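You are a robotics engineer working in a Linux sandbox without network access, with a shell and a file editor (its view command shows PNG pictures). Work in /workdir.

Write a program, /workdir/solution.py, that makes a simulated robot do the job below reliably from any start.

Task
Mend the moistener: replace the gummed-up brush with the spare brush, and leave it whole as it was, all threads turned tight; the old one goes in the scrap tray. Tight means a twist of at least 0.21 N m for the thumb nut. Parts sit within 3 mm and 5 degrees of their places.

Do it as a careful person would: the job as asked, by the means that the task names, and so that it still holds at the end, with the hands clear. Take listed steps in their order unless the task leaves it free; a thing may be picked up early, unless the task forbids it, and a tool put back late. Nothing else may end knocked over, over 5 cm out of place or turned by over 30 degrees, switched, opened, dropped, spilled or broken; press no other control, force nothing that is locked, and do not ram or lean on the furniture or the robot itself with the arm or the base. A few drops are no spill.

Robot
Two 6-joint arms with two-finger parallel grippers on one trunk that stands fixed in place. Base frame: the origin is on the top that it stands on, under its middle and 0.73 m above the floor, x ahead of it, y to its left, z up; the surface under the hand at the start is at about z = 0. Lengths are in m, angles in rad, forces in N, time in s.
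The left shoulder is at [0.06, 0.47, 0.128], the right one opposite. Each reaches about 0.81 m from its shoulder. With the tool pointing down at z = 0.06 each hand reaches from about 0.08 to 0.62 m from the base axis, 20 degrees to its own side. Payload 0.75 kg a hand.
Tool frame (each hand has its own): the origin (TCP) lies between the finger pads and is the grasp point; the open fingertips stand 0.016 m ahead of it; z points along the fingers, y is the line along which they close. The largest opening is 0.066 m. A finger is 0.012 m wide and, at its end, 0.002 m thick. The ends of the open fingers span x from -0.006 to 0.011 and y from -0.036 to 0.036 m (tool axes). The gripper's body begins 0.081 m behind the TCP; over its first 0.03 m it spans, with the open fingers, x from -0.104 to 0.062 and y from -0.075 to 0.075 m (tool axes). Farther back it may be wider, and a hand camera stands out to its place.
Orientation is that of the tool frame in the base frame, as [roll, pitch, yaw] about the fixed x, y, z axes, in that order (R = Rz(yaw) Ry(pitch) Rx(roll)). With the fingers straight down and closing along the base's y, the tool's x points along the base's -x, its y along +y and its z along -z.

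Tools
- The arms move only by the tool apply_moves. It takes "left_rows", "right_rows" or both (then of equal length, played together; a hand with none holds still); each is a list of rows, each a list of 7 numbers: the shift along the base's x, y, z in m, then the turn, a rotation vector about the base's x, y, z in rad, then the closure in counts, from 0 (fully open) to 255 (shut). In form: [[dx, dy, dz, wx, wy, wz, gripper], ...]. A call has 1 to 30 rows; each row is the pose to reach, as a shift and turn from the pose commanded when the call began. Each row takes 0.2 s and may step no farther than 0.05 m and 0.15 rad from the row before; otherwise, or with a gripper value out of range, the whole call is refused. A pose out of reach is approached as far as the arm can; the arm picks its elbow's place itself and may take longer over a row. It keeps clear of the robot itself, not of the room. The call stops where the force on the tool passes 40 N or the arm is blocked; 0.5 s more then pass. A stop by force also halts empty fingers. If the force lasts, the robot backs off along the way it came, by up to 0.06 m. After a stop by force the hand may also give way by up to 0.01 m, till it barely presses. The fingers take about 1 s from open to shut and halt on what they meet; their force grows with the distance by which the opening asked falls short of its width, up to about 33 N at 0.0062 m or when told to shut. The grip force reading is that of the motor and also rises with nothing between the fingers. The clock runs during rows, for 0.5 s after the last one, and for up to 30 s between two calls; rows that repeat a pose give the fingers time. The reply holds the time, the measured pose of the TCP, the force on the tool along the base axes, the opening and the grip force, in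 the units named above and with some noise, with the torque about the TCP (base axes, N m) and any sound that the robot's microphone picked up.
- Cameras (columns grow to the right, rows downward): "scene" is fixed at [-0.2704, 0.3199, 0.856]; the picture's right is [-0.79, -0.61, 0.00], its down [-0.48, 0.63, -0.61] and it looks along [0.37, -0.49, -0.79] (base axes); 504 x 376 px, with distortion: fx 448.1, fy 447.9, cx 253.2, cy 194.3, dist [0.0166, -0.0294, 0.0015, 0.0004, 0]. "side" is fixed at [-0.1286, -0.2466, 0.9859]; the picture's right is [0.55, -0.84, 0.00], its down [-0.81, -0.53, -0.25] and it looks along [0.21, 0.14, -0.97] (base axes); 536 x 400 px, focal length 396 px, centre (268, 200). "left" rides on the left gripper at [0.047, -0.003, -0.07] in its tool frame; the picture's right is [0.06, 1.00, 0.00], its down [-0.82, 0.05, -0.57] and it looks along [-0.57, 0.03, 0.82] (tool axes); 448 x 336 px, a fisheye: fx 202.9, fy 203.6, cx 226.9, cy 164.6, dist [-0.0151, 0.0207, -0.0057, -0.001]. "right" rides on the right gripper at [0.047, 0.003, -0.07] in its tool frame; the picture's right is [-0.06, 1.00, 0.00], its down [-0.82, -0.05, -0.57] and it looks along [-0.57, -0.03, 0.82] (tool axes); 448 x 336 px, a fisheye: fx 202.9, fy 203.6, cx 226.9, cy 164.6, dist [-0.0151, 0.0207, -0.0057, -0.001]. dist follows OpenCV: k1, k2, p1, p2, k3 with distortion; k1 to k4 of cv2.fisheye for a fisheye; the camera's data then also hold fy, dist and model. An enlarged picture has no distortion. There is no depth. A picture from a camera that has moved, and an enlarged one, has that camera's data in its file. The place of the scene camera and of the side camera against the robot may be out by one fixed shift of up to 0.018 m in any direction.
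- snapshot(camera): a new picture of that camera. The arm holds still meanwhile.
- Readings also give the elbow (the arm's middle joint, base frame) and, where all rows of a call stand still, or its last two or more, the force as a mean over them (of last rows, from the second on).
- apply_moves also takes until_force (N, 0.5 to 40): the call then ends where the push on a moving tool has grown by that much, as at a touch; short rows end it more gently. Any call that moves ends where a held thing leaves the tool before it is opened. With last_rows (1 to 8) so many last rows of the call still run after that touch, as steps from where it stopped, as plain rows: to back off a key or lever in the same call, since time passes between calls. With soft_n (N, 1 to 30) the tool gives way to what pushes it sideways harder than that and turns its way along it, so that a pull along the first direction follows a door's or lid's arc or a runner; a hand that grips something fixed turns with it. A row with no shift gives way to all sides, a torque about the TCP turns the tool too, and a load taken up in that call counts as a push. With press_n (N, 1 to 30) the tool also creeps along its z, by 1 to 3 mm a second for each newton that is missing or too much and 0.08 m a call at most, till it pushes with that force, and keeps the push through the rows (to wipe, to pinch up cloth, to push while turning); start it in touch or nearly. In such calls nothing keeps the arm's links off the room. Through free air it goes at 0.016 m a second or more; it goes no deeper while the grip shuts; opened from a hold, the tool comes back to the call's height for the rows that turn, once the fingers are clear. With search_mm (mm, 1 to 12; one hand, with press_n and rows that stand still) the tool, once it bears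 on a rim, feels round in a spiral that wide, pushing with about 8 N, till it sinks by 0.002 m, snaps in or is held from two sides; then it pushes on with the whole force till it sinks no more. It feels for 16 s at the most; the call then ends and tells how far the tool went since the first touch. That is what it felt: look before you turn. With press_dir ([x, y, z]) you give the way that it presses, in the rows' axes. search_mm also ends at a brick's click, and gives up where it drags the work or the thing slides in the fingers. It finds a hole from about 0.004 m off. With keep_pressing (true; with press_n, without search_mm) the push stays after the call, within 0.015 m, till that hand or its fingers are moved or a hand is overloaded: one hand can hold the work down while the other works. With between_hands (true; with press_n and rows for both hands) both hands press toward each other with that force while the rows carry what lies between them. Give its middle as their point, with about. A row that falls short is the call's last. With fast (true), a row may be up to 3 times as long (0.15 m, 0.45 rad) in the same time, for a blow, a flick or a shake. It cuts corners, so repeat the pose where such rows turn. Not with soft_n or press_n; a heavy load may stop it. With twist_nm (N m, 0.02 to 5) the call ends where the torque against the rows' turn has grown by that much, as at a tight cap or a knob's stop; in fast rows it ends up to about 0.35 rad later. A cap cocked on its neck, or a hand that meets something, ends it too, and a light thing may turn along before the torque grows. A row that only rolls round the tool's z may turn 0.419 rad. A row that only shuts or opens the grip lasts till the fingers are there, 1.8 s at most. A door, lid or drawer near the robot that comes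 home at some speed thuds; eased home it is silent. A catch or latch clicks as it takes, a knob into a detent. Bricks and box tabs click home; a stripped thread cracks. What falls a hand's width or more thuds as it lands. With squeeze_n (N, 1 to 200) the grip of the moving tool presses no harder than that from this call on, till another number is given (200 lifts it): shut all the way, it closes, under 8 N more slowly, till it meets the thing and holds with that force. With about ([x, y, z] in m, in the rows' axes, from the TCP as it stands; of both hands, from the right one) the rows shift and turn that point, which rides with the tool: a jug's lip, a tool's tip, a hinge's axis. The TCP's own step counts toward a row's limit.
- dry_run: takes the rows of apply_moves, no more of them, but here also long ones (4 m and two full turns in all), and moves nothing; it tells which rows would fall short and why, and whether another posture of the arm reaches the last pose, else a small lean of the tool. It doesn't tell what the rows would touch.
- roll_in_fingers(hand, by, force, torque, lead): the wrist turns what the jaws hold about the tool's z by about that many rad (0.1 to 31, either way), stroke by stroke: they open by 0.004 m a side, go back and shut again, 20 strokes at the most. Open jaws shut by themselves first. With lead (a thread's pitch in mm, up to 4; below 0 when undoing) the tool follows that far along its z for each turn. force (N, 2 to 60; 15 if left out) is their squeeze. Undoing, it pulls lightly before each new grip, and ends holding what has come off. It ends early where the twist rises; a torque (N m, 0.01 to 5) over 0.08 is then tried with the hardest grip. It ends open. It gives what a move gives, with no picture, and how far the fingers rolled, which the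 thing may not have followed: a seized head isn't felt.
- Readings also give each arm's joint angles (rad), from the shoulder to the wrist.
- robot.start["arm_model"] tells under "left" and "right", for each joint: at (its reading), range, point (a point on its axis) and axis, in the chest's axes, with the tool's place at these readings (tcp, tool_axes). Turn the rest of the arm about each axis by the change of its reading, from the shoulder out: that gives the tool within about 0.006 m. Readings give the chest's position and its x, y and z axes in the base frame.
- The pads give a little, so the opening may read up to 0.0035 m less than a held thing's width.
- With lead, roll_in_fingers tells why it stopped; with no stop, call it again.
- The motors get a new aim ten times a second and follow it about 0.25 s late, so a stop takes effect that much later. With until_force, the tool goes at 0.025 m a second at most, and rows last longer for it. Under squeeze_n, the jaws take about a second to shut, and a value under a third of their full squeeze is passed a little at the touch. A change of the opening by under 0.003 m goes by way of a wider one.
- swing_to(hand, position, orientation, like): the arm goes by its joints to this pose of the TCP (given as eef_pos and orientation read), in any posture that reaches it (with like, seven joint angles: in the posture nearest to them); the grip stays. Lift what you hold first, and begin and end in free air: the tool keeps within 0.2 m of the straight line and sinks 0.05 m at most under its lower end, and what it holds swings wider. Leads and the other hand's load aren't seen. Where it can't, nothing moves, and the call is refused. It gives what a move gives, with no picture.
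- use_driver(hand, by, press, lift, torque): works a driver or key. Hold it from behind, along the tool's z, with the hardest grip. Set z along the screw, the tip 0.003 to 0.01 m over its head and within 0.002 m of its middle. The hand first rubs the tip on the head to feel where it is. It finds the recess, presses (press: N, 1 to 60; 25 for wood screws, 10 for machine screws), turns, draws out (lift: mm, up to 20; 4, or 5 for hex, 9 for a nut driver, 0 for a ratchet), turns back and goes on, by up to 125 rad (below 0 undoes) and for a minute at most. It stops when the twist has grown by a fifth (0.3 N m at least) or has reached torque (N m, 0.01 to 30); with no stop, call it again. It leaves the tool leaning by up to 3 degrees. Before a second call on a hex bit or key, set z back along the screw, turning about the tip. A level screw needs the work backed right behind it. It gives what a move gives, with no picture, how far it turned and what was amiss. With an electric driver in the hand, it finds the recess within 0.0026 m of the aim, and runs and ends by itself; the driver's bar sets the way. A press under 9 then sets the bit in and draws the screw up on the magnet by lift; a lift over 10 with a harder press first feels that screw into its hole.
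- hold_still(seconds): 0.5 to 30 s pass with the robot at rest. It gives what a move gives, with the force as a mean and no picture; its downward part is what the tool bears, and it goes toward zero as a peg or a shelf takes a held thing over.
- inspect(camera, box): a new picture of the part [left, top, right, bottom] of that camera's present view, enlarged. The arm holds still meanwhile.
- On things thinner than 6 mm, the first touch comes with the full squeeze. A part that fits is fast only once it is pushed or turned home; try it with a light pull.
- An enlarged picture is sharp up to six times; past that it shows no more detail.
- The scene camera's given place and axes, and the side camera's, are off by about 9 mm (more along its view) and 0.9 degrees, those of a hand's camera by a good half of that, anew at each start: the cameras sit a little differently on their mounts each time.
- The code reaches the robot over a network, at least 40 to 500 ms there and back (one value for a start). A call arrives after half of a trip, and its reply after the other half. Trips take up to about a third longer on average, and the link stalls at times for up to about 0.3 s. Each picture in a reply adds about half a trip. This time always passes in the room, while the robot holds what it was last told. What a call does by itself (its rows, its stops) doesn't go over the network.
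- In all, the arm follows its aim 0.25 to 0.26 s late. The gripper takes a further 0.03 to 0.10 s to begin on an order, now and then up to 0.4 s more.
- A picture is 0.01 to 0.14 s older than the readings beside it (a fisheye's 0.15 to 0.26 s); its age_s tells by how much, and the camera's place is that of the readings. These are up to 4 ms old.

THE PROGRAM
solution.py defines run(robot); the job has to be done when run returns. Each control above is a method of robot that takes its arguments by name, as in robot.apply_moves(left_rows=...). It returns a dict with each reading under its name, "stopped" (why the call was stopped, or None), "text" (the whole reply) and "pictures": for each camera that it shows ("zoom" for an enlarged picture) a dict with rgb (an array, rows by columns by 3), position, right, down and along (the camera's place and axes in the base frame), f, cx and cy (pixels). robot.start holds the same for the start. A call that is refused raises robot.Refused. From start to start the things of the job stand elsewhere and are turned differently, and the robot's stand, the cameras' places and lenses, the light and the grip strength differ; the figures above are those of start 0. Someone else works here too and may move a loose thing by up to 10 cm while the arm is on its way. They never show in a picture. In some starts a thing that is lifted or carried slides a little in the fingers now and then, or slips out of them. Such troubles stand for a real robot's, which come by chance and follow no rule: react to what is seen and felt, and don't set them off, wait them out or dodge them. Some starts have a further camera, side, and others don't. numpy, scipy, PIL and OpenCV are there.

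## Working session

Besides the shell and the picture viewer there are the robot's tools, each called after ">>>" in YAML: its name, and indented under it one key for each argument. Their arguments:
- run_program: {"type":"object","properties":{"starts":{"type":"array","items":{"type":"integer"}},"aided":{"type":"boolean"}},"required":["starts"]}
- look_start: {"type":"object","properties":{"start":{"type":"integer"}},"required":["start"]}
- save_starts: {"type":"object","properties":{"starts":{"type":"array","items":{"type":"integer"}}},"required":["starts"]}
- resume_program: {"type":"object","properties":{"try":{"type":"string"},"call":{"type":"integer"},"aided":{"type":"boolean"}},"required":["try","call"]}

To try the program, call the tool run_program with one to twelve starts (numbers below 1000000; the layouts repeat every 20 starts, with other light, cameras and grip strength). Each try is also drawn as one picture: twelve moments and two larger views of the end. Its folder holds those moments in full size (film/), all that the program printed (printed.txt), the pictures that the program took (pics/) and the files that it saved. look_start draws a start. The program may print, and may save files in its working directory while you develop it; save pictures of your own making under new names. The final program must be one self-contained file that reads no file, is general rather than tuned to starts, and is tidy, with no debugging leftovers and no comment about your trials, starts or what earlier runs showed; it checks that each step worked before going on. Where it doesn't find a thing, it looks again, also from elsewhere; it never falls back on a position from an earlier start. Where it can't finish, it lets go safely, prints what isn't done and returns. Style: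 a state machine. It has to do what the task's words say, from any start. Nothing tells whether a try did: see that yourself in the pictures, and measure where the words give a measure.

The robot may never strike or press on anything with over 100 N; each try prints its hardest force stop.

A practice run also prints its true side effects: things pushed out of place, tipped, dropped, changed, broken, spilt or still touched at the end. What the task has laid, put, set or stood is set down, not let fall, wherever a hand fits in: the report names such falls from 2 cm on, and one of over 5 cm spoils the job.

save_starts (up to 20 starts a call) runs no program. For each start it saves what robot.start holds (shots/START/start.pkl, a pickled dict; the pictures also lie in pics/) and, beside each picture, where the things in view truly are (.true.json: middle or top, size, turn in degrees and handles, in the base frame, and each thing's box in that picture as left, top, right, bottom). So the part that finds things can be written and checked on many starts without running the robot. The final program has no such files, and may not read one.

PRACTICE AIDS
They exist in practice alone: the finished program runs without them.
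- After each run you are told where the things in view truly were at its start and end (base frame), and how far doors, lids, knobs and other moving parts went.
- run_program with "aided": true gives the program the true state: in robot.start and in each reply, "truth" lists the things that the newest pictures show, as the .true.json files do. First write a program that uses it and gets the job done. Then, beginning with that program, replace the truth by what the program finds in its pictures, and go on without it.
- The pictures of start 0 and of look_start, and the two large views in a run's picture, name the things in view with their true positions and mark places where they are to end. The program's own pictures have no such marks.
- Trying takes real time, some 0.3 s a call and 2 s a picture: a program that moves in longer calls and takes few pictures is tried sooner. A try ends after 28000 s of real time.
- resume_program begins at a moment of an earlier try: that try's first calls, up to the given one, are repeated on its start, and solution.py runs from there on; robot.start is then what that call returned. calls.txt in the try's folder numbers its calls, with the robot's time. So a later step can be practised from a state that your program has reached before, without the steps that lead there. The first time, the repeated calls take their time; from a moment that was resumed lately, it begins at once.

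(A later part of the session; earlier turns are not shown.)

>>> run_program:
  starts: [3301,4102,5203,6306,7407,8509,9612,10713,11815,12916,14018,15119]

```text
start 3301: the program ran to its end; ended at 710 s after 530 calls; force stops 0; side effects: none; picture: runs/037_start3301/film.png
truly, at the start (base frame, m): clean brush middle [0.258, -0.05, 0.044], turned -90.0 degrees; spare brush middle [0.299, -0.267, 0.042], turned -61.0 degrees; clean brush middle [0.322, -0.05, 0.044], turned -90.0 degrees; keeper plate middle [0.29, -0.05, 0.056], turned -90.0 degrees; thumb nut middle [0.29, -0.126, 0.055], turned -90.0 degrees; gummed-up brush middle [0.29, -0.05, 0.044], turned -90.0 degrees; wet scrap top [0.28, 0.19, 0.004], turned -90.0 degrees; brush stand middle [0.299, -0.267, 0.01], turned -61.0 degrees; scrap tray middle [0.28, 0.19, 0.02], turned -90.0 degrees; leaflet middle [0.619, -0.145, 0.133], turned -77.0 degrees
truly, at the end (base frame, m): clean brush middle [0.258, -0.05, 0.044], turned -90.0 degrees; spare brush middle [0.29, -0.05, 0.044], turned -90.0 degrees; clean brush middle [0.322, -0.05, 0.044], turned -90.0 degrees; keeper plate middle [0.29, -0.05, 0.056], turned -90.0 degrees; thumb nut middle [0.29, -0.126, 0.055], turned -106.0 degrees; gummed-up brush middle [0.28, 0.187, 0.04], turned -90.0 degrees; wet scrap top [0.28, 0.19, 0.004], turned -90.0 degrees; brush stand middle [0.298, -0.267, 0.01], turned -61.0 degrees; scrap tray middle [0.28, 0.19, 0.02], turned -90.0 degrees
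Setback in seat: the thumb nut is not where it was.
The moistener is mended.

start 4102: the program ran to its end; ended at 984 s after 569 calls; force stops 0; side effects: none; picture: runs/037_start4102/film.png
truly, at the start (base frame, m): clean brush middle [0.208, 0.05, 0.044], turned -90.0 degrees; spare brush middle [0.358, -0.159, 0.042], turned -76.0 degrees; clean brush middle [0.272, 0.05, 0.044], turned -90.0 degrees; keeper plate middle [0.24, 0.05, 0.056], turned -90.0 degrees; thumb nut middle [0.24, -0.026, 0.055], turned -90.0 degrees; gummed-up brush middle [0.24, 0.05, 0.044], turned -90.0 degrees; wet scrap top [0.23, 0.29, 0.004], turned -90.0 degrees; brush stand middle [0.358, -0.159, 0.01], turned -76.0 degrees; scrap tray middle [0.23, 0.29, 0.02], turned -90.0 degrees; leaflet middle [0.589, -0.022, 0.133], turned -80.0 degrees
truly, at the end (base frame, m): clean brush middle [0.208, 0.05, 0.044], turned -90.0 degrees; spare brush middle [0.24, 0.05, 0.044], turned -90.0 degrees; clean brush middle [0.272, 0.05, 0.044], turned -90.0 degrees; keeper plate middle [0.24, 0.05, 0.056], turned -90.0 degrees; thumb nut middle [0.24, -0.026, 0.055], turned -71.0 degrees; gummed-up brush middle [0.23, 0.288, 0.04], turned -89.0 degrees; wet scrap top [0.23, 0.29, 0.004], turned -90.0 degrees; scrap tray middle [0.23, 0.29, 0.02], turned -90.0 degrees; brush stand middle [0.358, -0.159, 0.01], turned -76.0 degrees; torch middle [0.6, -0.5, 0.022], turned -78.0 degrees
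The moistener is mended.

start 5203: the program ran to its end; ended at 784 s after 566 calls; force stops 0; side effects: none; picture: runs/037_start5203/film.png
truly, at the start (base frame, m): clean brush middle [0.208, 0.0, 0.044], turned -90.0 degrees; spare brush middle [0.296, -0.219, 0.042], turned -89.0 degrees; clean brush middle [0.272, 0.0, 0.044], turned -90.0 degrees; keeper plate middle [0.24, 0.0, 0.056], turned -90.0 degrees; thumb nut middle [0.24, -0.076, 0.055], turned -90.0 degrees; gummed-up brush middle [0.24, 0.0, 0.044], turned -90.0 degrees; wet scrap top [0.23, 0.24, 0.004], turned -90.0 degrees; leaflet middle [0.485, -0.096, 0.133], turned -79.0 degrees; brush stand middle [0.296, -0.219, 0.01], turned -89.0 degrees; scrap tray middle [0.23, 0.24, 0.02], turned -90.0 degrees
truly, at the end (base frame, m): clean brush middle [0.208, 0.0, 0.044], turned -90.0 degrees; spare brush middle [0.24, -0.001, 0.044], turned -90.0 degrees; clean brush middle [0.272, 0.0, 0.044], turned -90.0 degrees; keeper plate middle [0.239, 0.0, 0.056], turned -90.0 degrees; thumb nut middle [0.24, -0.076, 0.055], turned -102.0 degrees; gummed-up brush middle [0.231, 0.238, 0.04], turned -90.0 degrees; wet scrap top [0.23, 0.24, 0.004], turned -90.0 degrees; scrap tray middle [0.23, 0.24, 0.02], turned -90.0 degrees; brush stand middle [0.296, -0.219, 0.01], turned -89.0 degrees; leaflet middle [0.485, -0.096, 0.133], turned -79.0 degrees
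Setback in seat: the fingers missed the thumb nut.
The moistener is mended.

start 6306: the program ran to its end; ended at 797 s after 531 calls; force stops 0; side effects: none; picture: runs/037_start6306/film.png
truly, at the start (base frame, m): clean brush middle [0.208, 0.0, 0.044], turned -90.0 degrees; spare brush middle [0.192, -0.208, 0.042], turned -106.0 degrees; clean brush middle [0.272, 0.0, 0.044], turned -90.0 degrees; keeper plate middle [0.24, 0.0, 0.056], turned -90.0 degrees; thumb nut middle [0.24, -0.076, 0.055], turned -90.0 degrees; gummed-up brush middle [0.24, 0.0, 0.044], turned -90.0 degrees; wet scrap top [0.23, 0.24, 0.004], turned -90.0 degrees; leaflet middle [0.435, -0.001, 0.133], turned -98.0 degrees; scrap tray middle [0.23, 0.24, 0.02], turned -90.0 degrees; brush stand middle [0.192, -0.208, 0.01], turned -106.0 degrees
truly, at the end (base frame, m): clean brush middle [0.208, 0.0, 0.044], turned -90.0 degrees; spare brush middle [0.24, 0.0, 0.044], turned -90.0 degrees; clean brush middle [0.272, 0.0, 0.044], turned -90.0 degrees; keeper plate middle [0.24, -0.001, 0.056], turned -90.0 degrees; thumb nut middle [0.24, -0.076, 0.055], turned -77.0 degrees; gummed-up brush middle [0.23, 0.236, 0.04], turned -90.0 degrees; wet scrap top [0.23, 0.24, 0.004], turned -90.0 degrees; scrap tray middle [0.23, 0.24, 0.02], turned -90.0 degrees; brush stand middle [0.192, -0.208, 0.01], turned -106.0 degrees; leaflet middle [0.435, -0.001, 0.133], turned -98.0 degrees
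The moistener is mended.

start 7407: the program ran to its end; ended at 729 s after 531 calls; force stops 0; side effects: none; picture: runs/037_start7407/film.png
truly, at the start (base frame, m): clean brush middle [0.258, 0.0, 0.044], turned -90.0 degrees; spare brush middle [0.17, -0.204, 0.042], turned -73.0 degrees; clean brush middle [0.322, 0.0, 0.044], turned -90.0 degrees; keeper plate middle [0.29, 0.0, 0.056], turned -90.0 degrees; thumb nut middle [0.29, -0.076, 0.055], turned -90.0 degrees; gummed-up brush middle [0.29, 0.0, 0.044], turned -90.0 degrees; wet scrap top [0.28, 0.24, 0.004], turned -90.0 degrees; scrap tray middle [0.28, 0.24, 0.02], turned -90.0 degrees; leaflet middle [0.529, 0.041, 0.133], turned -76.0 degrees; brush stand middle [0.17, -0.204, 0.01], turned -73.0 degrees
truly, at the end (base frame, m): clean brush middle [0.258, 0.0, 0.044], turned -90.0 degrees; spare brush middle [0.29, 0.0, 0.044], turned -90.0 degrees; clean brush middle [0.322, 0.0, 0.044], turned -90.0 degrees; keeper plate middle [0.291, -0.001, 0.056], turned -90.0 degrees; thumb nut middle [0.29, -0.076, 0.055], turned -43.0 degrees; gummed-up brush middle [0.28, 0.238, 0.04], turned -90.0 degrees; wet scrap top [0.28, 0.24, 0.004], turned -90.0 degrees; scrap tray middle [0.28, 0.24, 0.02], turned -90.0 degrees; brush stand middle [0.17, -0.204, 0.01], turned -73.0 degrees
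The moistener is mended.

start 8509: the program ran to its end; ended at 860 s after 576 calls; force stops 0; side effects: none; picture: runs/037_start8509/film.png
truly, at the start (base frame, m): clean brush middle [0.158, -0.1, 0.044], turned -90.0 degrees; spare brush middle [0.057, -0.248, 0.042], turned -121.0 degrees; clean brush middle [0.222, -0.1, 0.044], turned -90.0 degrees; keeper plate middle [0.19, -0.1, 0.056], turned -90.0 degrees; thumb nut middle [0.19, -0.176, 0.055], turned -90.0 degrees; gummed-up brush middle [0.19, -0.1, 0.044], turned -90.0 degrees; wet scrap top [0.18, 0.14, 0.004], turned -90.0 degrees; brush stand middle [0.057, -0.248, 0.01], turned -121.0 degrees; leaflet middle [0.466, -0.015, 0.133], turned -75.0 degrees; scrap tray middle [0.18, 0.14, 0.02], turned -90.0 degrees
truly, at the end (base frame, m): clean brush middle [0.158, -0.1, 0.044], turned -90.0 degrees; spare brush middle [0.19, -0.101, 0.044], turned -90.0 degrees; clean brush middle [0.222, -0.1, 0.044], turned -90.0 degrees; keeper plate middle [0.19, -0.101, 0.056], turned -90.0 degrees; thumb nut middle [0.19, -0.176, 0.055], turned -38.0 degrees; gummed-up brush middle [0.18, 0.139, 0.04], turned -89.0 degrees; wet scrap top [0.18, 0.14, 0.004], turned -90.0 degrees; brush stand middle [0.058, -0.249, 0.01], turned -122.0 degrees; scrap tray middle [0.18, 0.14, 0.02], turned -90.0 degrees; leaflet middle [0.466, -0.015, 0.133], turned -75.0 degrees
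The moistener is mended.

start 9612: the program ran to its end; ended at 880 s after 591 calls; force stops 0; side effects: none; picture: runs/037_start9612/film.png
truly, at the start (base frame, m): clean brush middle [0.208, 0.05, 0.044], turned -90.0 degrees; spare brush middle [0.128, -0.17, 0.042], turned -59.0 degrees; clean brush middle [0.272, 0.05, 0.044], turned -90.0 degrees; keeper plate middle [0.24, 0.05, 0.056], turned -90.0 degrees; thumb nut middle [0.24, -0.026, 0.055], turned -90.0 degrees; gummed-up brush middle [0.24, 0.05, 0.044], turned -90.0 degrees; wet scrap top [0.23, 0.29, 0.004], turned -90.0 degrees; scrap tray middle [0.23, 0.29, 0.02], turned -90.0 degrees; leaflet middle [0.525, -0.024, 0.133], turned -91.0 degrees; brush stand middle [0.128, -0.17, 0.01], turned -59.0 degrees
truly, at the end (base frame, m): clean brush middle [0.208, 0.05, 0.044], turned -90.0 degrees; spare brush middle [0.24, 0.05, 0.044], turned -90.0 degrees; clean brush middle [0.272, 0.05, 0.044], turned -90.0 degrees; keeper plate middle [0.24, 0.05, 0.056], turned -90.0 degrees; thumb nut middle [0.24, -0.026, 0.055], turned -94.0 degrees; gummed-up brush middle [0.228, 0.288, 0.04], turned -90.0 degrees; wet scrap top [0.23, 0.29, 0.004], turned -90.0 degrees; scrap tray middle [0.23, 0.29, 0.02], turned -90.0 degrees; brush stand middle [0.128, -0.17, 0.01], turned -59.0 degrees; torch middle [0.6, -0.5, 0.022], turned -78.0 degrees
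Setback in seat: the thumb nut is not where it was.
The moistener is mended.

start 10713: the program ran to its end; ended at 818 s after 542 calls; force stops 0; side effects: none; picture: runs/037_start10713/film.png
truly, at the start (base frame, m): clean brush middle [0.208, -0.05, 0.044], turned -90.0 degrees; spare brush middle [0.328, -0.235, 0.042], turned -122.0 degrees; clean brush middle [0.272, -0.05, 0.044], turned -90.0 degrees; keeper plate middle [0.24, -0.05, 0.056], turned -90.0 degrees; thumb nut middle [0.24, -0.126, 0.055], turned -90.0 degrees; gummed-up brush middle [0.24, -0.05, 0.044], turned -90.0 degrees; wet scrap top [0.23, 0.19, 0.004], turned -90.0 degrees; leaflet middle [0.509, 0.074, 0.133], turned -88.0 degrees; brush stand middle [0.328, -0.235, 0.01], turned -122.0 degrees; scrap tray middle [0.23, 0.19, 0.02], turned -90.0 degrees
truly, at the end (base frame, m): clean brush middle [0.208, -0.05, 0.044], turned -90.0 degrees; spare brush middle [0.24, -0.051, 0.044], turned -90.0 degrees; clean brush middle [0.272, -0.05, 0.044], turned -90.0 degrees; keeper plate middle [0.24, -0.05, 0.056], turned -90.0 degrees; thumb nut middle [0.24, -0.126, 0.055], turned -74.0 degrees; gummed-up brush middle [0.23, 0.186, 0.04], turned -89.0 degrees; wet scrap top [0.23, 0.19, 0.004], turned -90.0 degrees; brush stand middle [0.328, -0.235, 0.01], turned -122.0 degrees; scrap tray middle [0.23, 0.19, 0.02], turned -90.0 degrees; leaflet middle [0.509, 0.074, 0.133], turned -88.0 degrees
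The moistener is mended.

start 11815: the program ran to its end; ended at 803 s after 527 calls; force stops 0; side effects: none; picture: runs/037_start11815/film.png
truly, at the start (base frame, m): clean brush middle [0.208, 0.05, 0.044], turned -90.0 degrees; spare brush middle [0.105, -0.088, 0.042], turned -111.0 degrees; clean brush middle [0.272, 0.05, 0.044], turned -90.0 degrees; keeper plate middle [0.24, 0.05, 0.056], turned -90.0 degrees; thumb nut middle [0.24, -0.026, 0.055], turned -90.0 degrees; gummed-up brush middle [0.24, 0.05, 0.044], turned -90.0 degrees; wet scrap top [0.23, 0.29, 0.004], turned -90.0 degrees; leaflet middle [0.421, 0.104, 0.133], turned -86.0 degrees; scrap tray middle [0.23, 0.29, 0.02], turned -90.0 degrees; brush stand middle [0.105, -0.088, 0.01], turned -111.0 degrees
truly, at the end (base frame, m): clean brush middle [0.208, 0.05, 0.044], turned -90.0 degrees; spare brush middle [0.24, 0.05, 0.044], turned -90.0 degrees; clean brush middle [0.272, 0.05, 0.044], turned -90.0 degrees; keeper plate middle [0.24, 0.05, 0.056], turned -90.0 degrees; thumb nut middle [0.24, -0.026, 0.055], turned -83.0 degrees; gummed-up brush middle [0.23, 0.287, 0.04], turned -90.0 degrees; wet scrap top [0.23, 0.29, 0.004], turned -90.0 degrees; scrap tray middle [0.23, 0.29, 0.02], turned -90.0 degrees; leaflet middle [0.421, 0.104, 0.133], turned -86.0 degrees; brush stand middle [0.105, -0.088, 0.01], turned -111.0 degrees
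The moistener is mended.

start 12916: the program ran to its end; ended at 847 s after 519 calls; force stops 0; side effects: none; picture: runs/037_start12916/film.png
truly, at the start (base frame, m): clean brush middle [0.258, 0.0, 0.044], turned -90.0 degrees; spare brush middle [0.353, -0.229, 0.042], turned -89.0 degrees; clean brush middle [0.322, 0.0, 0.044], turned -90.0 degrees; keeper plate middle [0.29, 0.0, 0.056], turned -90.0 degrees; thumb nut middle [0.29, -0.076, 0.055], turned -90.0 degrees; gummed-up brush middle [0.29, 0.0, 0.044], turned -90.0 degrees; wet scrap top [0.28, 0.24, 0.004], turned -90.0 degrees; scrap tray middle [0.28, 0.24, 0.02], turned -90.0 degrees; brush stand middle [0.353, -0.229, 0.01], turned -89.0 degrees; leaflet middle [0.573, -0.017, 0.133], turned -98.0 degrees
truly, at the end (base frame, m): clean brush middle [0.258, 0.0, 0.044], turned -90.0 degrees; spare brush middle [0.29, -0.001, 0.044], turned -90.0 degrees; clean brush middle [0.322, 0.0, 0.044], turned -90.0 degrees; keeper plate middle [0.29, 0.0, 0.056], turned -90.0 degrees; thumb nut middle [0.29, -0.076, 0.055], turned -74.0 degrees; gummed-up brush middle [0.281, 0.238, 0.04], turned -90.0 degrees; wet scrap top [0.28, 0.24, 0.004], turned -90.0 degrees; scrap tray middle [0.28, 0.24, 0.02], turned -90.0 degrees; brush stand middle [0.354, -0.228, 0.01], turned -89.0 degrees
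The moistener is mended.

start 14018: the program ran to its end; ended at 987 s after 572 calls; force stops 0; side effects: none; picture: runs/037_start14018/film.png
truly, at the start (base frame, m): clean brush middle [0.208, 0.05, 0.044], turned -90.0 degrees; spare brush middle [0.294, -0.211, 0.042], turned -74.0 degrees; clean brush middle [0.272, 0.05, 0.044], turned -90.0 degrees; keeper plate middle [0.24, 0.05, 0.056], turned -90.0 degrees; thumb nut middle [0.24, -0.026, 0.055], turned -90.0 degrees; gummed-up brush middle [0.24, 0.05, 0.044], turned -90.0 degrees; wet scrap top [0.23, 0.29, 0.004], turned -90.0 degrees; leaflet middle [0.442, 0.114, 0.133], turned -94.0 degrees; brush stand middle [0.294, -0.211, 0.01], turned -74.0 degrees; scrap tray middle [0.23, 0.29, 0.02], turned -90.0 degrees
truly, at the end (base frame, m): clean brush middle [0.208, 0.049, 0.044], turned -90.0 degrees; spare brush middle [0.24, 0.049, 0.044], turned -90.0 degrees; clean brush middle [0.272, 0.05, 0.044], turned -90.0 degrees; keeper plate middle [0.24, 0.049, 0.056], turned -90.0 degrees; thumb nut middle [0.24, -0.026, 0.055], turned -1.0 degrees; gummed-up brush middle [0.231, 0.289, 0.04], turned -89.0 degrees; wet scrap top [0.23, 0.29, 0.004], turned -90.0 degrees; scrap tray middle [0.23, 0.29, 0.02], turned -90.0 degrees; brush stand middle [0.295, -0.21, 0.01], turned -74.0 degrees; leaflet middle [0.442, 0.114, 0.133], turned -94.0 degrees
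The moistener is mended.

start 15119: the program ran to its end; ended at 1116 s after 665 calls; force stops 0; side effects: none; picture: runs/037_start15119/film.png
truly, at the start (base frame, m): clean brush middle [0.258, 0.0, 0.044], turned -90.0 degrees; spare brush middle [0.288, -0.233, 0.042], turned -68.0 degrees; clean brush middle [0.322, 0.0, 0.044], turned -90.0 degrees; keeper plate middle [0.29, 0.0, 0.056], turned -90.0 degrees; thumb nut middle [0.29, -0.076, 0.055], turned -90.0 degrees; gummed-up brush middle [0.29, 0.0, 0.044], turned -90.0 degrees; wet scrap top [0.28, 0.24, 0.004], turned -90.0 degrees; scrap tray middle [0.28, 0.24, 0.02], turned -90.0 degrees; brush stand middle [0.288, -0.233, 0.01], turned -68.0 degrees; leaflet middle [0.521, -0.066, 0.133], turned -99.0 degrees
truly, at the end (base frame, m): clean brush middle [0.258, 0.0, 0.044], turned -90.0 degrees; spare brush middle [0.29, 0.0, 0.044], turned -90.0 degrees; clean brush middle [0.322, 0.0, 0.044], turned -90.0 degrees; keeper plate middle [0.29, -0.001, 0.056], turned -90.0 degrees; thumb nut middle [0.29, -0.076, 0.055], turned -84.0 degrees; gummed-up brush middle [0.279, 0.241, 0.04], turned -89.0 degrees; wet scrap top [0.28, 0.24, 0.004], turned -90.0 degrees; brush stand middle [0.288, -0.233, 0.01], turned -68.0 degrees; scrap tray middle [0.28, 0.24, 0.02], turned -90.0 degrees; leaflet middle [0.521, -0.066, 0.133], turned -99.0 degrees
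The moistener is mended.
```

```bash
cd /workdir && cmp solution.py solution_035.py && echo same; ls runs/037_start14018; ls runs/037_start14018/film; tail -45 runs/037_start14018/calls.txt | cut -c1-260; for d in runs/037_*; do echo "$d: $(tr '\n' '|' < $d/printed.txt)"; done
```

```text
same
calls.txt
film
film.png
pics
printed.txt
solution.py
00_0s.png
01_35s.png
02_74s.png
03_112s.png
04_158s.png
05_221s.png
06_354s.png
07_488s.png
08_641s.png
09_750s.png
10_877s.png
11_987s.png
528 912.0 s apply_moves
529 915.9 s apply_moves
530 917.3 s apply_moves
531 919.1 s apply_moves
532 923.2 s apply_moves
533 925.3 s apply_moves
534 929.3 s apply_moves
535 930.6 s apply_moves
536 932.2 s apply_moves
537 935.3 s apply_moves
538 937.5 s apply_moves
539 939.6 s apply_moves
540 940.8 s apply_moves
541 941.9 s apply_moves
542 943.2 s apply_moves
543 944.5 s apply_moves
544 945.8 s apply_moves
545 947.1 s apply_moves
546 948.4 s apply_moves
547 949.7 s apply_moves
548 951.0 s apply_moves
549 952.4 s apply_moves
550 953.6 s apply_moves
551 955.0 s apply_moves
552 956.3 s apply_moves
553 957.6 s apply_moves
554 958.9 s apply_moves
555 960.2 s apply_moves
556 961.5 s apply_moves
557 962.8 s apply_moves
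558 964.1 s apply_moves
559 965.5 s apply_moves
560 966.8 s apply_moves
561 968.1 s apply_moves
562 969.4 s apply_moves
563 970.9 s apply_moves
564 972.2 s apply_moves
565 973.5 s apply_moves
566 975.6 s apply_moves
567 977.1 s apply_moves
568 977.5 s snapshot
569 978.5 s inspect
570 980.6 s apply_moves
571 984.3 s apply_moves
572 986.9 s apply_moves
runs/037_start10713: The moistener is mended.|
runs/037_start11815: The moistener is mended.|
runs/037_start12916: The moistener is mended.|
runs/037_start14018: The moistener is mended.|
runs/037_start15119: The moistener is mended.|
runs/037_start3301: Setback in seat: the thumb nut is not where it was.|The moistener is mended.|
runs/037_start4102: The moistener is mended.|
runs/037_start5203: Setback in seat: the fingers missed the thumb nut.|The moistener is mended.|
runs/037_start6306: The moistener is mended.|
runs/037_start7407: The moistener is mended.|
runs/037_start8509: The moistener is mended.|
runs/037_start9612: Setback in seat: the thumb nut is not where it was.|The moistener is mended.|
```

View /workdir/runs/037_start14018/film.png

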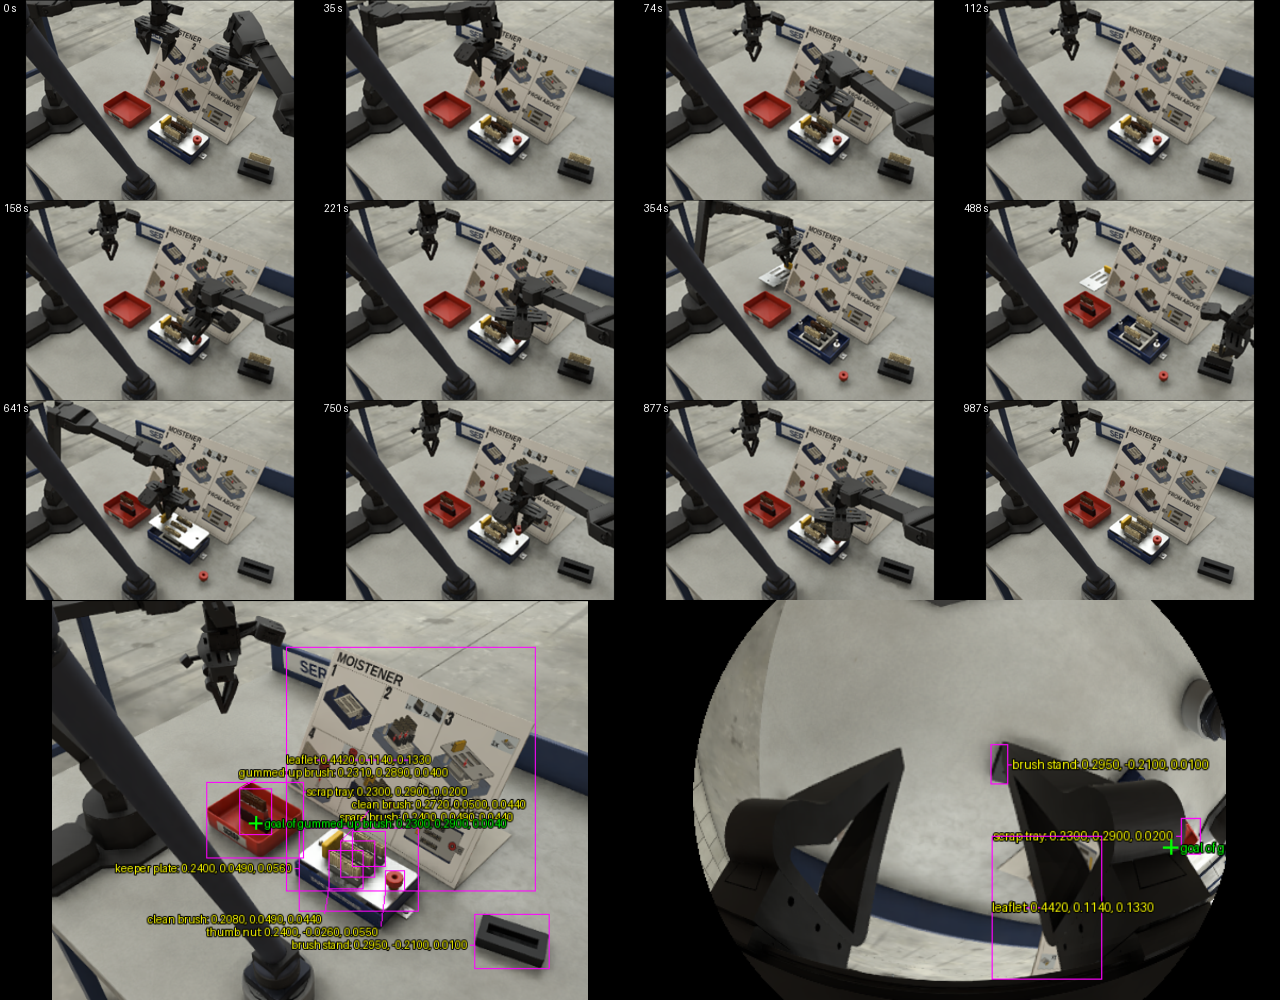

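View /workdir/runs/037_start15119/film.png

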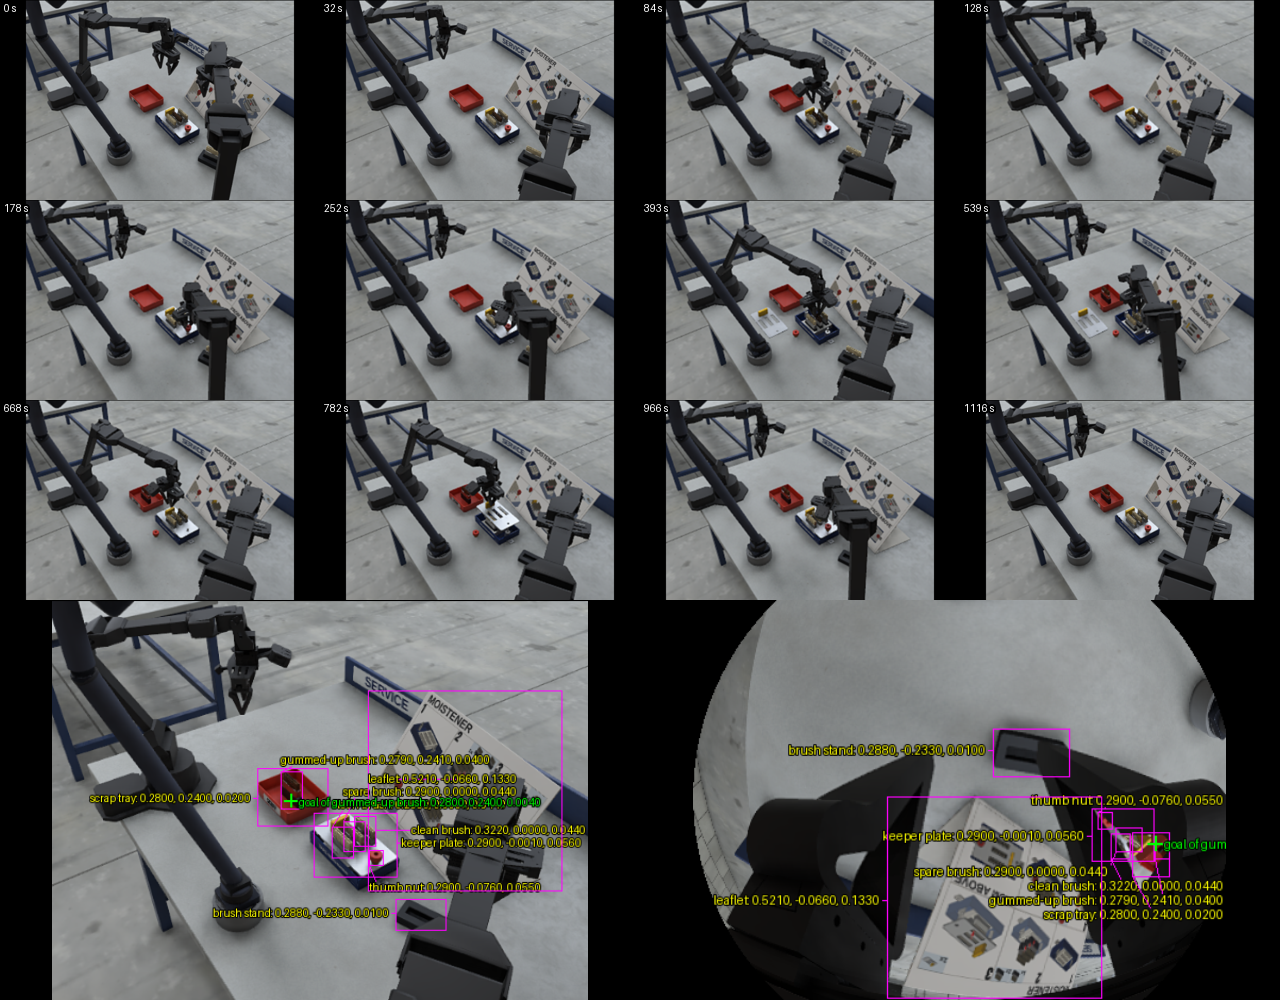

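```bash
cd /workdir && sed -n 945,1120p solution.py; grep -n "^LEAD\|^THREAD\|NUT_Z" solution.py | head -5; ls
```

```text
class Arm:
    """An arm that is steered by where its hand truly is: the readings plus errors learnt from its camera."""
    SAG = np.array([0.0, -0.014, -0.011, 0.0, -0.001, 0.0])        # command minus reading, friction aside
    PLAY = np.array([0.002, 0.019, 0.006, 0.002, 0.002, 0.002])    # how far a moving joint trails its command
    STICK = np.array([0.005, 0.030, 0.016, 0.007, 0.010, 0.008])   # the most that a resting joint does

    def __init__(self, robot, name):
        start = robot.start
        self.robot, self.name, self.side = robot, name, 1 if name == 'left' else -1
        self.chain = Chain(start['arm_model'][name], frame(start['chest position'], np.array(start['chest axes']).T))
        self.joints = self.chain.at.copy()
        self.offset, self.shift = np.zeros(6), np.zeros(3)
        self.trail = np.zeros(6)
        self.command = self.joints + self.SAG
        self.closure = 0
        self.load_width = 0.0
        self.read(start)
        self.mount = self.given_mount = inv(self.chain.forward(self.joints)) @ View(start['pictures'][name]).pose
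        self.mount_merit = 0.0

    def read(self, reply):
        name = self.name
        turn = Rotation.from_euler('xyz', reply[name + '_orientation']).as_matrix()
        guess = np.array(reply[name + '_joint angles'])[Chain.JOINTS]
        joints, found = self.chain.inverse(frame(reply[name + '_eef_pos'], turn), guess)
        self.joints = joints if found and np.abs(joints - guess).max() < 0.02 else guess
        self.width = reply[name + '_gripper_width']
        self.force = np.array(reply.get(name + '_mean force', reply[name + '_force']))
        self.twist = -turn[:, 2] @ reply[name + '_moment']

    @property
    def pose(self):
        return frame(self.shift) @ self.chain.forward(self.joints + self.offset)

    @property
    def camera(self):
        return self.pose @ self.mount

    def correct(self, camera):
        """Learn the offsets of the joints and the shift of the whole arm from the camera's true pose."""
        pose = camera @ inv(self.mount)
        doubt, noise = np.diag([0.03] * 6 + [0.005] * 3) ** 2, np.diag([0.0003] * 3 + [0.003] * 3) ** 2
        for _ in range(3):
            J = np.c_[self.chain.forward(self.joints + self.offset, True)[1], np.eye(6, 3)]
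            change = doubt @ J.T @ np.linalg.solve(J @ doubt @ J.T + noise, difference(pose, self.pose))
            self.offset, self.shift = self.offset + change[:6], self.shift + change[6:]

    def solve(self, pose, near=None):
        """Readings at which the hand truly has the pose, and whether it can be reached."""
        near = self.joints if near is None else near
        joints, found = self.chain.inverse(frame(-self.shift) @ pose, near + self.offset)
        return joints - self.offset, found

    def posture(self, pose):
        """Readings at which the hand has the pose, with the wrist rolled either way; None if there are none."""
        for roll in (self.joints[5], 0.0, -2.0, 2.0):
            joints, found = self.solve(pose, np.r_[self.joints[:5], roll])
            if found:
                return joints
        return None

    def play(self, rows, push=False, sliding=None, **options):
        """Send rows and keep track of the commanded pose. With push, a joint that lags presses on something."""
        moves = {self.name + '_rows': [[*map(float, row), self.closure] for row in rows]}
        reply = self.robot.apply_moves(**moves, **options)
        joints, command, origin = self.joints, self.command, self.chain.forward(self.command)
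        for row in rows:
            command = self.chain.inverse(moved(origin, np.asarray(row)), command)[0]
        self.read(reply)
        self.trail = self.trail + (command - self.command) - (self.joints - joints)
        self.command = command
        if sliding is not None:
            self.trail = np.where((self.joints - joints) * np.sign(sliding) > 0.0015, sliding, self.trail)
        if reply['stopped']:
            self.trail = np.zeros(6)
            self.command = self.joints + self.SAG
        elif not push:
            self.trail = np.clip(self.trail, -self.PLAY, self.PLAY)
            self.command = self.joints + self.SAG + np.clip(command - self.joints - self.SAG, -self.STICK, self.STICK)
        if self.load_width and (self.width < 0.7 * self.load_width or 'left the tool' in (reply['stopped'] or '')):
            width, self.load_width = self.load_width, 0.0
            self.grip(width + 0.007)
            raise Dropped()
        return reply

    def follow(self, poses, **options):
        """Play one row for each pose, leading each joint by what its friction will take."""
        origin = self.chain.forward(self.command)
        rows, joints, trail = [], self.joints, self.trail
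        for pose in poses:
            goal = self.solve(pose, joints)[0]
            trail = np.clip(trail + (goal - joints) * self.PLAY / 0.002, -self.PLAY, self.PLAY)
            joints = goal
            rows.append(difference(self.chain.forward(self.command + goal - self.joints + trail - self.trail), origin))
        return self.play(self.within_limits(rows), sliding=trail, **options)

    def roll(self, angle, rise=0.0, **options):
        """Turn the wrist about the tool's own axis, counterclockwise seen from above, after a shift upward."""
        axis = -self.chain.forward(self.command)[:3, 2]
        count = int(np.ceil(abs(angle) / 0.4))
        rows = [np.r_[0, 0, rise, axis * angle * k / count] for k in range(0 if rise else 1, count + 1)]
        return self.play(rows + rows[-1:], **options)

    @staticmethod
    def within_limits(rows):
        limited, last = [], np.zeros(6)
        for row in rows:
            step = row - last
            parts = int(np.ceil(max(np.linalg.norm(step[:3]) / 0.045, np.linalg.norm(step[3:]) / 0.14, 1e-9)))
            limited += [last + step * (k + 1) / parts for k in range(parts)]
            last = row
        return limited

    def line(self, goal, stride=0.025, **options):
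        """Go straight to a pose, by stride metres a row."""
        start = self.pose
        step = difference(goal, start)
        count = int(np.ceil(max(np.linalg.norm(step[:3]) / stride, np.linalg.norm(step[3:]) / 0.11, 1e-9)))
        return self.trace([moved(start, step * (k + 1) / count) for k in range(count)], **options)

    def route(self, goal, bow, stride=0.03):
        """Poses on the way to a goal, bowed aside by a share of its length, the wrist turning as its joints allow."""
        start, joints = self.pose, self.posture(goal)
        if joints is None:
            raise Setback(f'a place is out of reach of the {self.name} hand')
        shift, turn = goal[:3, 3] - start[:3, 3], joints - self.joints
        length, aside = np.linalg.norm(shift) * np.hypot(1, np.pi * bow), bow * np.cross([0, 0, 1], shift)
        count = int(np.ceil(max(length / stride, np.abs(turn).sum() / 0.2, np.abs(turn).max() / 0.11, 1e-9)))
        return [frame(start[:3, 3] + share * shift + np.sin(np.pi * share) * aside,
                      self.chain.forward(self.joints + self.offset + share * turn)[:3, :3])
                for share in np.arange(count + 1) / count]

    def trace(self, poses, **options):
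        for first in range(0, len(poses), 14):
            reply = self.follow(poses[first:first + 14], **options)
            if reply['stopped']:
                break
        return reply

    def miss(self, goal, point=PAD):
        """How far a point of the hand is from its goal, sideways and in height, and how far the hand is turned."""
        error = apply(goal, point) - apply(self.pose, point)
        return np.linalg.norm(error[:2]), abs(error[2]), np.linalg.norm(difference(goal, self.pose)[3:])

    def settle(self, goal, within=(0.0006, 0.0015, 0.01), point=PAD, tries=8):
        for _ in range(tries):
            if (np.array(self.miss(goal, point)) < within).all():
                return True
            if self.line(goal, 0.012)['stopped']:
                break
        return bool((np.array(self.miss(goal, point)) < within).all())

    def feel(self, goal, way=(0, 0, -1), step=0.004, force=10.0):
        """Go on to a goal along a way, step by step, until it is held up or skids; returns the distance left."""
        way = np.asarray(way, float)
        ahead = lambda: apply(goal, PAD) - apply(self.pose, PAD)
        left = aim = ahead() @ way
        push = 0.0
        while left > 0.001 and left - aim < 0.011:
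            pace = step if push < force + 1 else 0.4 * step
            aim = max(min(aim, left) - pace, 0.0) if aim > 0 else aim - min(left, pace)
            stopped = self.follow([frame(-aim * way) @ goal], push=True)['stopped']
            before, left, push = left, ahead() @ way, -self.force @ way
            skids = push > force / 2 and np.linalg.norm(ahead() - left * way) > 0.008
            if stopped or skids or push > force + 6 or (push > force and before - left < 0.3 * pace):
                self.follow([self.pose], push=True)
                break
        return left

    def grip(self, width, **options):
        self.closure = int(np.clip(round(255 * (1 - width / OPENING)), 0, 255))
        self.play([np.zeros(6)], push=True, **options)
        return self.width

    def snapshot(self):
        return View(self.robot.snapshot(camera=self.name)['pictures'][self.name], self.camera)
490:PLATE_Z, NUT_Z, POCKET_Z, STAND_Z, FLOOR_Z = 0.038, 0.042, 0.008, 0.006, 0.004
491:THREAD, LEAD = 0.008, 0.00125                                # the nut's travel on its stud, in all and for each turn
802:                         frame([0, STUD_Y, NUT_Z + THREAD]), (0.06, 0.038))
809:        places = [self.plate.seat, frame([0, STUD_Y, NUT_Z])] + [frame([k * PITCH_X, 0, POCKET_Z]) for k in (-1, 0, 1)]
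1773:        nut.place[2, 3] = np.clip(nut.place[2, 3] + rise, NUT_Z, NUT_Z + THREAD)
__pycache__
an1.py
an2.py
an3.py
an4.py
bn.py
bn2.py
cal.py
col.py
common.py
cpv.py
cpv2.py
cs.py
dev.py
devrun.py
devrun_draft.py
dims.py
dims2.py
ed.py
el.py
ev.py
exp1.py
exp10.py
exp2.py
exp3.py
exp4.py
exp5.py
exp6.py
exp7.py
exp8.py
exp9.py
fing.py
fing2.py
hb.py
hb2.py
hb3.py
hb4.py
hv.py
jt.py
kf.pkl
kf.py
meas015.pkl
mk.sh
mkclean.sh
mont.py
ms.py
mv.py
mz.py
ny.py
pics
r1.py
r2.py
reach.py
rect.py
replay.py
resume.pkl
runs
sheen.py
shots
showlog.py
sl.py
smoke.py
solution.py
solution_029.py
solution_035.py
src
src_020
src_021
src_022b
src_028
src_028b
src_029
src_034
src_035
start0
t1.py
t10.py
t11.py
t12.py
t13.py
t2.py
t20.py
t21.py
t22.py
t23.py
t24.py
t3.py
t4.py
t5.py
t6.py
t7.py
t8.py
t9.py
tb.py
tb2.py
th.py
thunt.py
tools_list.py
tr.py
vm.py
```

```bash
cd /workdir && cmp solution.py solution_035.py && cat > probe_undo.py <<'EOF'
import numpy as np
from scipy.spatial.transform import Rotation


def run(robot):
    s = robot.start
    name = min(('left', 'right'), key=lambda n: s[n + '_eef_pos'][2])
    axis = -Rotation.from_euler('xyz', s[name + '_orientation']).as_matrix()[:, 2]
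    def go(angle, closure, **o):
        row = [0.0, 0.0, 0.0, *map(float, axis * angle), closure]
        r = robot.apply_moves(**{name + '_rows': [row, row]}, **o)
        return r, float(axis @ r[name + '_moment'])
    print(name, 'width', s[name + '_gripper_width'], 'z', s[name + '_eef_pos'][2])
    free = [go(0.025, 80)[1] for _ in range(4)]
    print('open fingers, undoing way:', np.round(free, 2))
    r, t = go(0.0, 255, squeeze_n=200)
    print('gripped', r[name + '_gripper_width'], round(t, 2))
    out = []
    for k in range(40):
        r, t = go(0.025, 255)
        out.append(round(t, 2))
    print('undoing:', out)
    go(0.0, 80)
EOF
cp probe_undo.py solution.py
```

```text
(no output)
```

>>> resume_program:
  try: "037_start14018"
  call: 566

```text
start 14018: the program ran to its end; ended at 1037 s after 46 calls; force stops 0; side effects: none; picture: runs/038_start14018/film.png
truly, at the start (base frame, m): clean brush middle [0.208, 0.05, 0.044], turned -90.0 degrees; spare brush middle [0.294, -0.211, 0.042], turned -74.0 degrees; clean brush middle [0.272, 0.05, 0.044], turned -90.0 degrees; keeper plate middle [0.24, 0.05, 0.056], turned -90.0 degrees; thumb nut middle [0.24, -0.026, 0.055], turned -90.0 degrees; gummed-up brush middle [0.24, 0.05, 0.044], turned -90.0 degrees; wet scrap top [0.23, 0.29, 0.004], turned -90.0 degrees; leaflet middle [0.442, 0.114, 0.133], turned -94.0 degrees; brush stand middle [0.294, -0.211, 0.01], turned -74.0 degrees; scrap tray middle [0.23, 0.29, 0.02], turned -90.0 degrees
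truly, at the end (base frame, m): clean brush middle [0.208, 0.049, 0.044], turned -90.0 degrees; spare brush middle [0.24, 0.049, 0.044], turned -90.0 degrees; clean brush middle [0.272, 0.05, 0.044], turned -90.0 degrees; keeper plate middle [0.24, 0.049, 0.056], turned -90.0 degrees; thumb nut middle [0.24, -0.026, 0.055], turned 52.0 degrees; gummed-up brush middle [0.231, 0.289, 0.04], turned -89.0 degrees; wet scrap top [0.23, 0.29, 0.004], turned -90.0 degrees; brush stand middle [0.295, -0.21, 0.01], turned -74.0 degrees; leaflet middle [0.442, 0.114, 0.133], turned -94.0 degrees; scrap tray middle [0.23, 0.29, 0.02], turned -90.0 degrees
right width 0.0443 z 0.076
open fingers, undoing way: [ 0.03 -0.02 -0.03 -0.04]
gripped 0.0264 0.04
undoing: [-0.25, -0.4, -0.39, -0.42, -0.44, -0.37, -0.4, -0.34, -0.34, -0.26, -0.25, -0.25, -0.23, -0.2, -0.15, -0.15, -0.14, -0.15, -0.13, -0.06, -0.09, -0.08, -0.07, -0.06, -0.08, -0.11, -0.07, -0.09, -0.05, -0.06, -0.1, -0.02, -0.08, -0.06, -0.09, -0.04, -0.13, -0.07, -0.09, -0.07]
```

```bash
cd /workdir && cp solution_035.py solution.py && cmp solution.py runs/037_start14018/solution.py && echo restored
```

```text
restored
```

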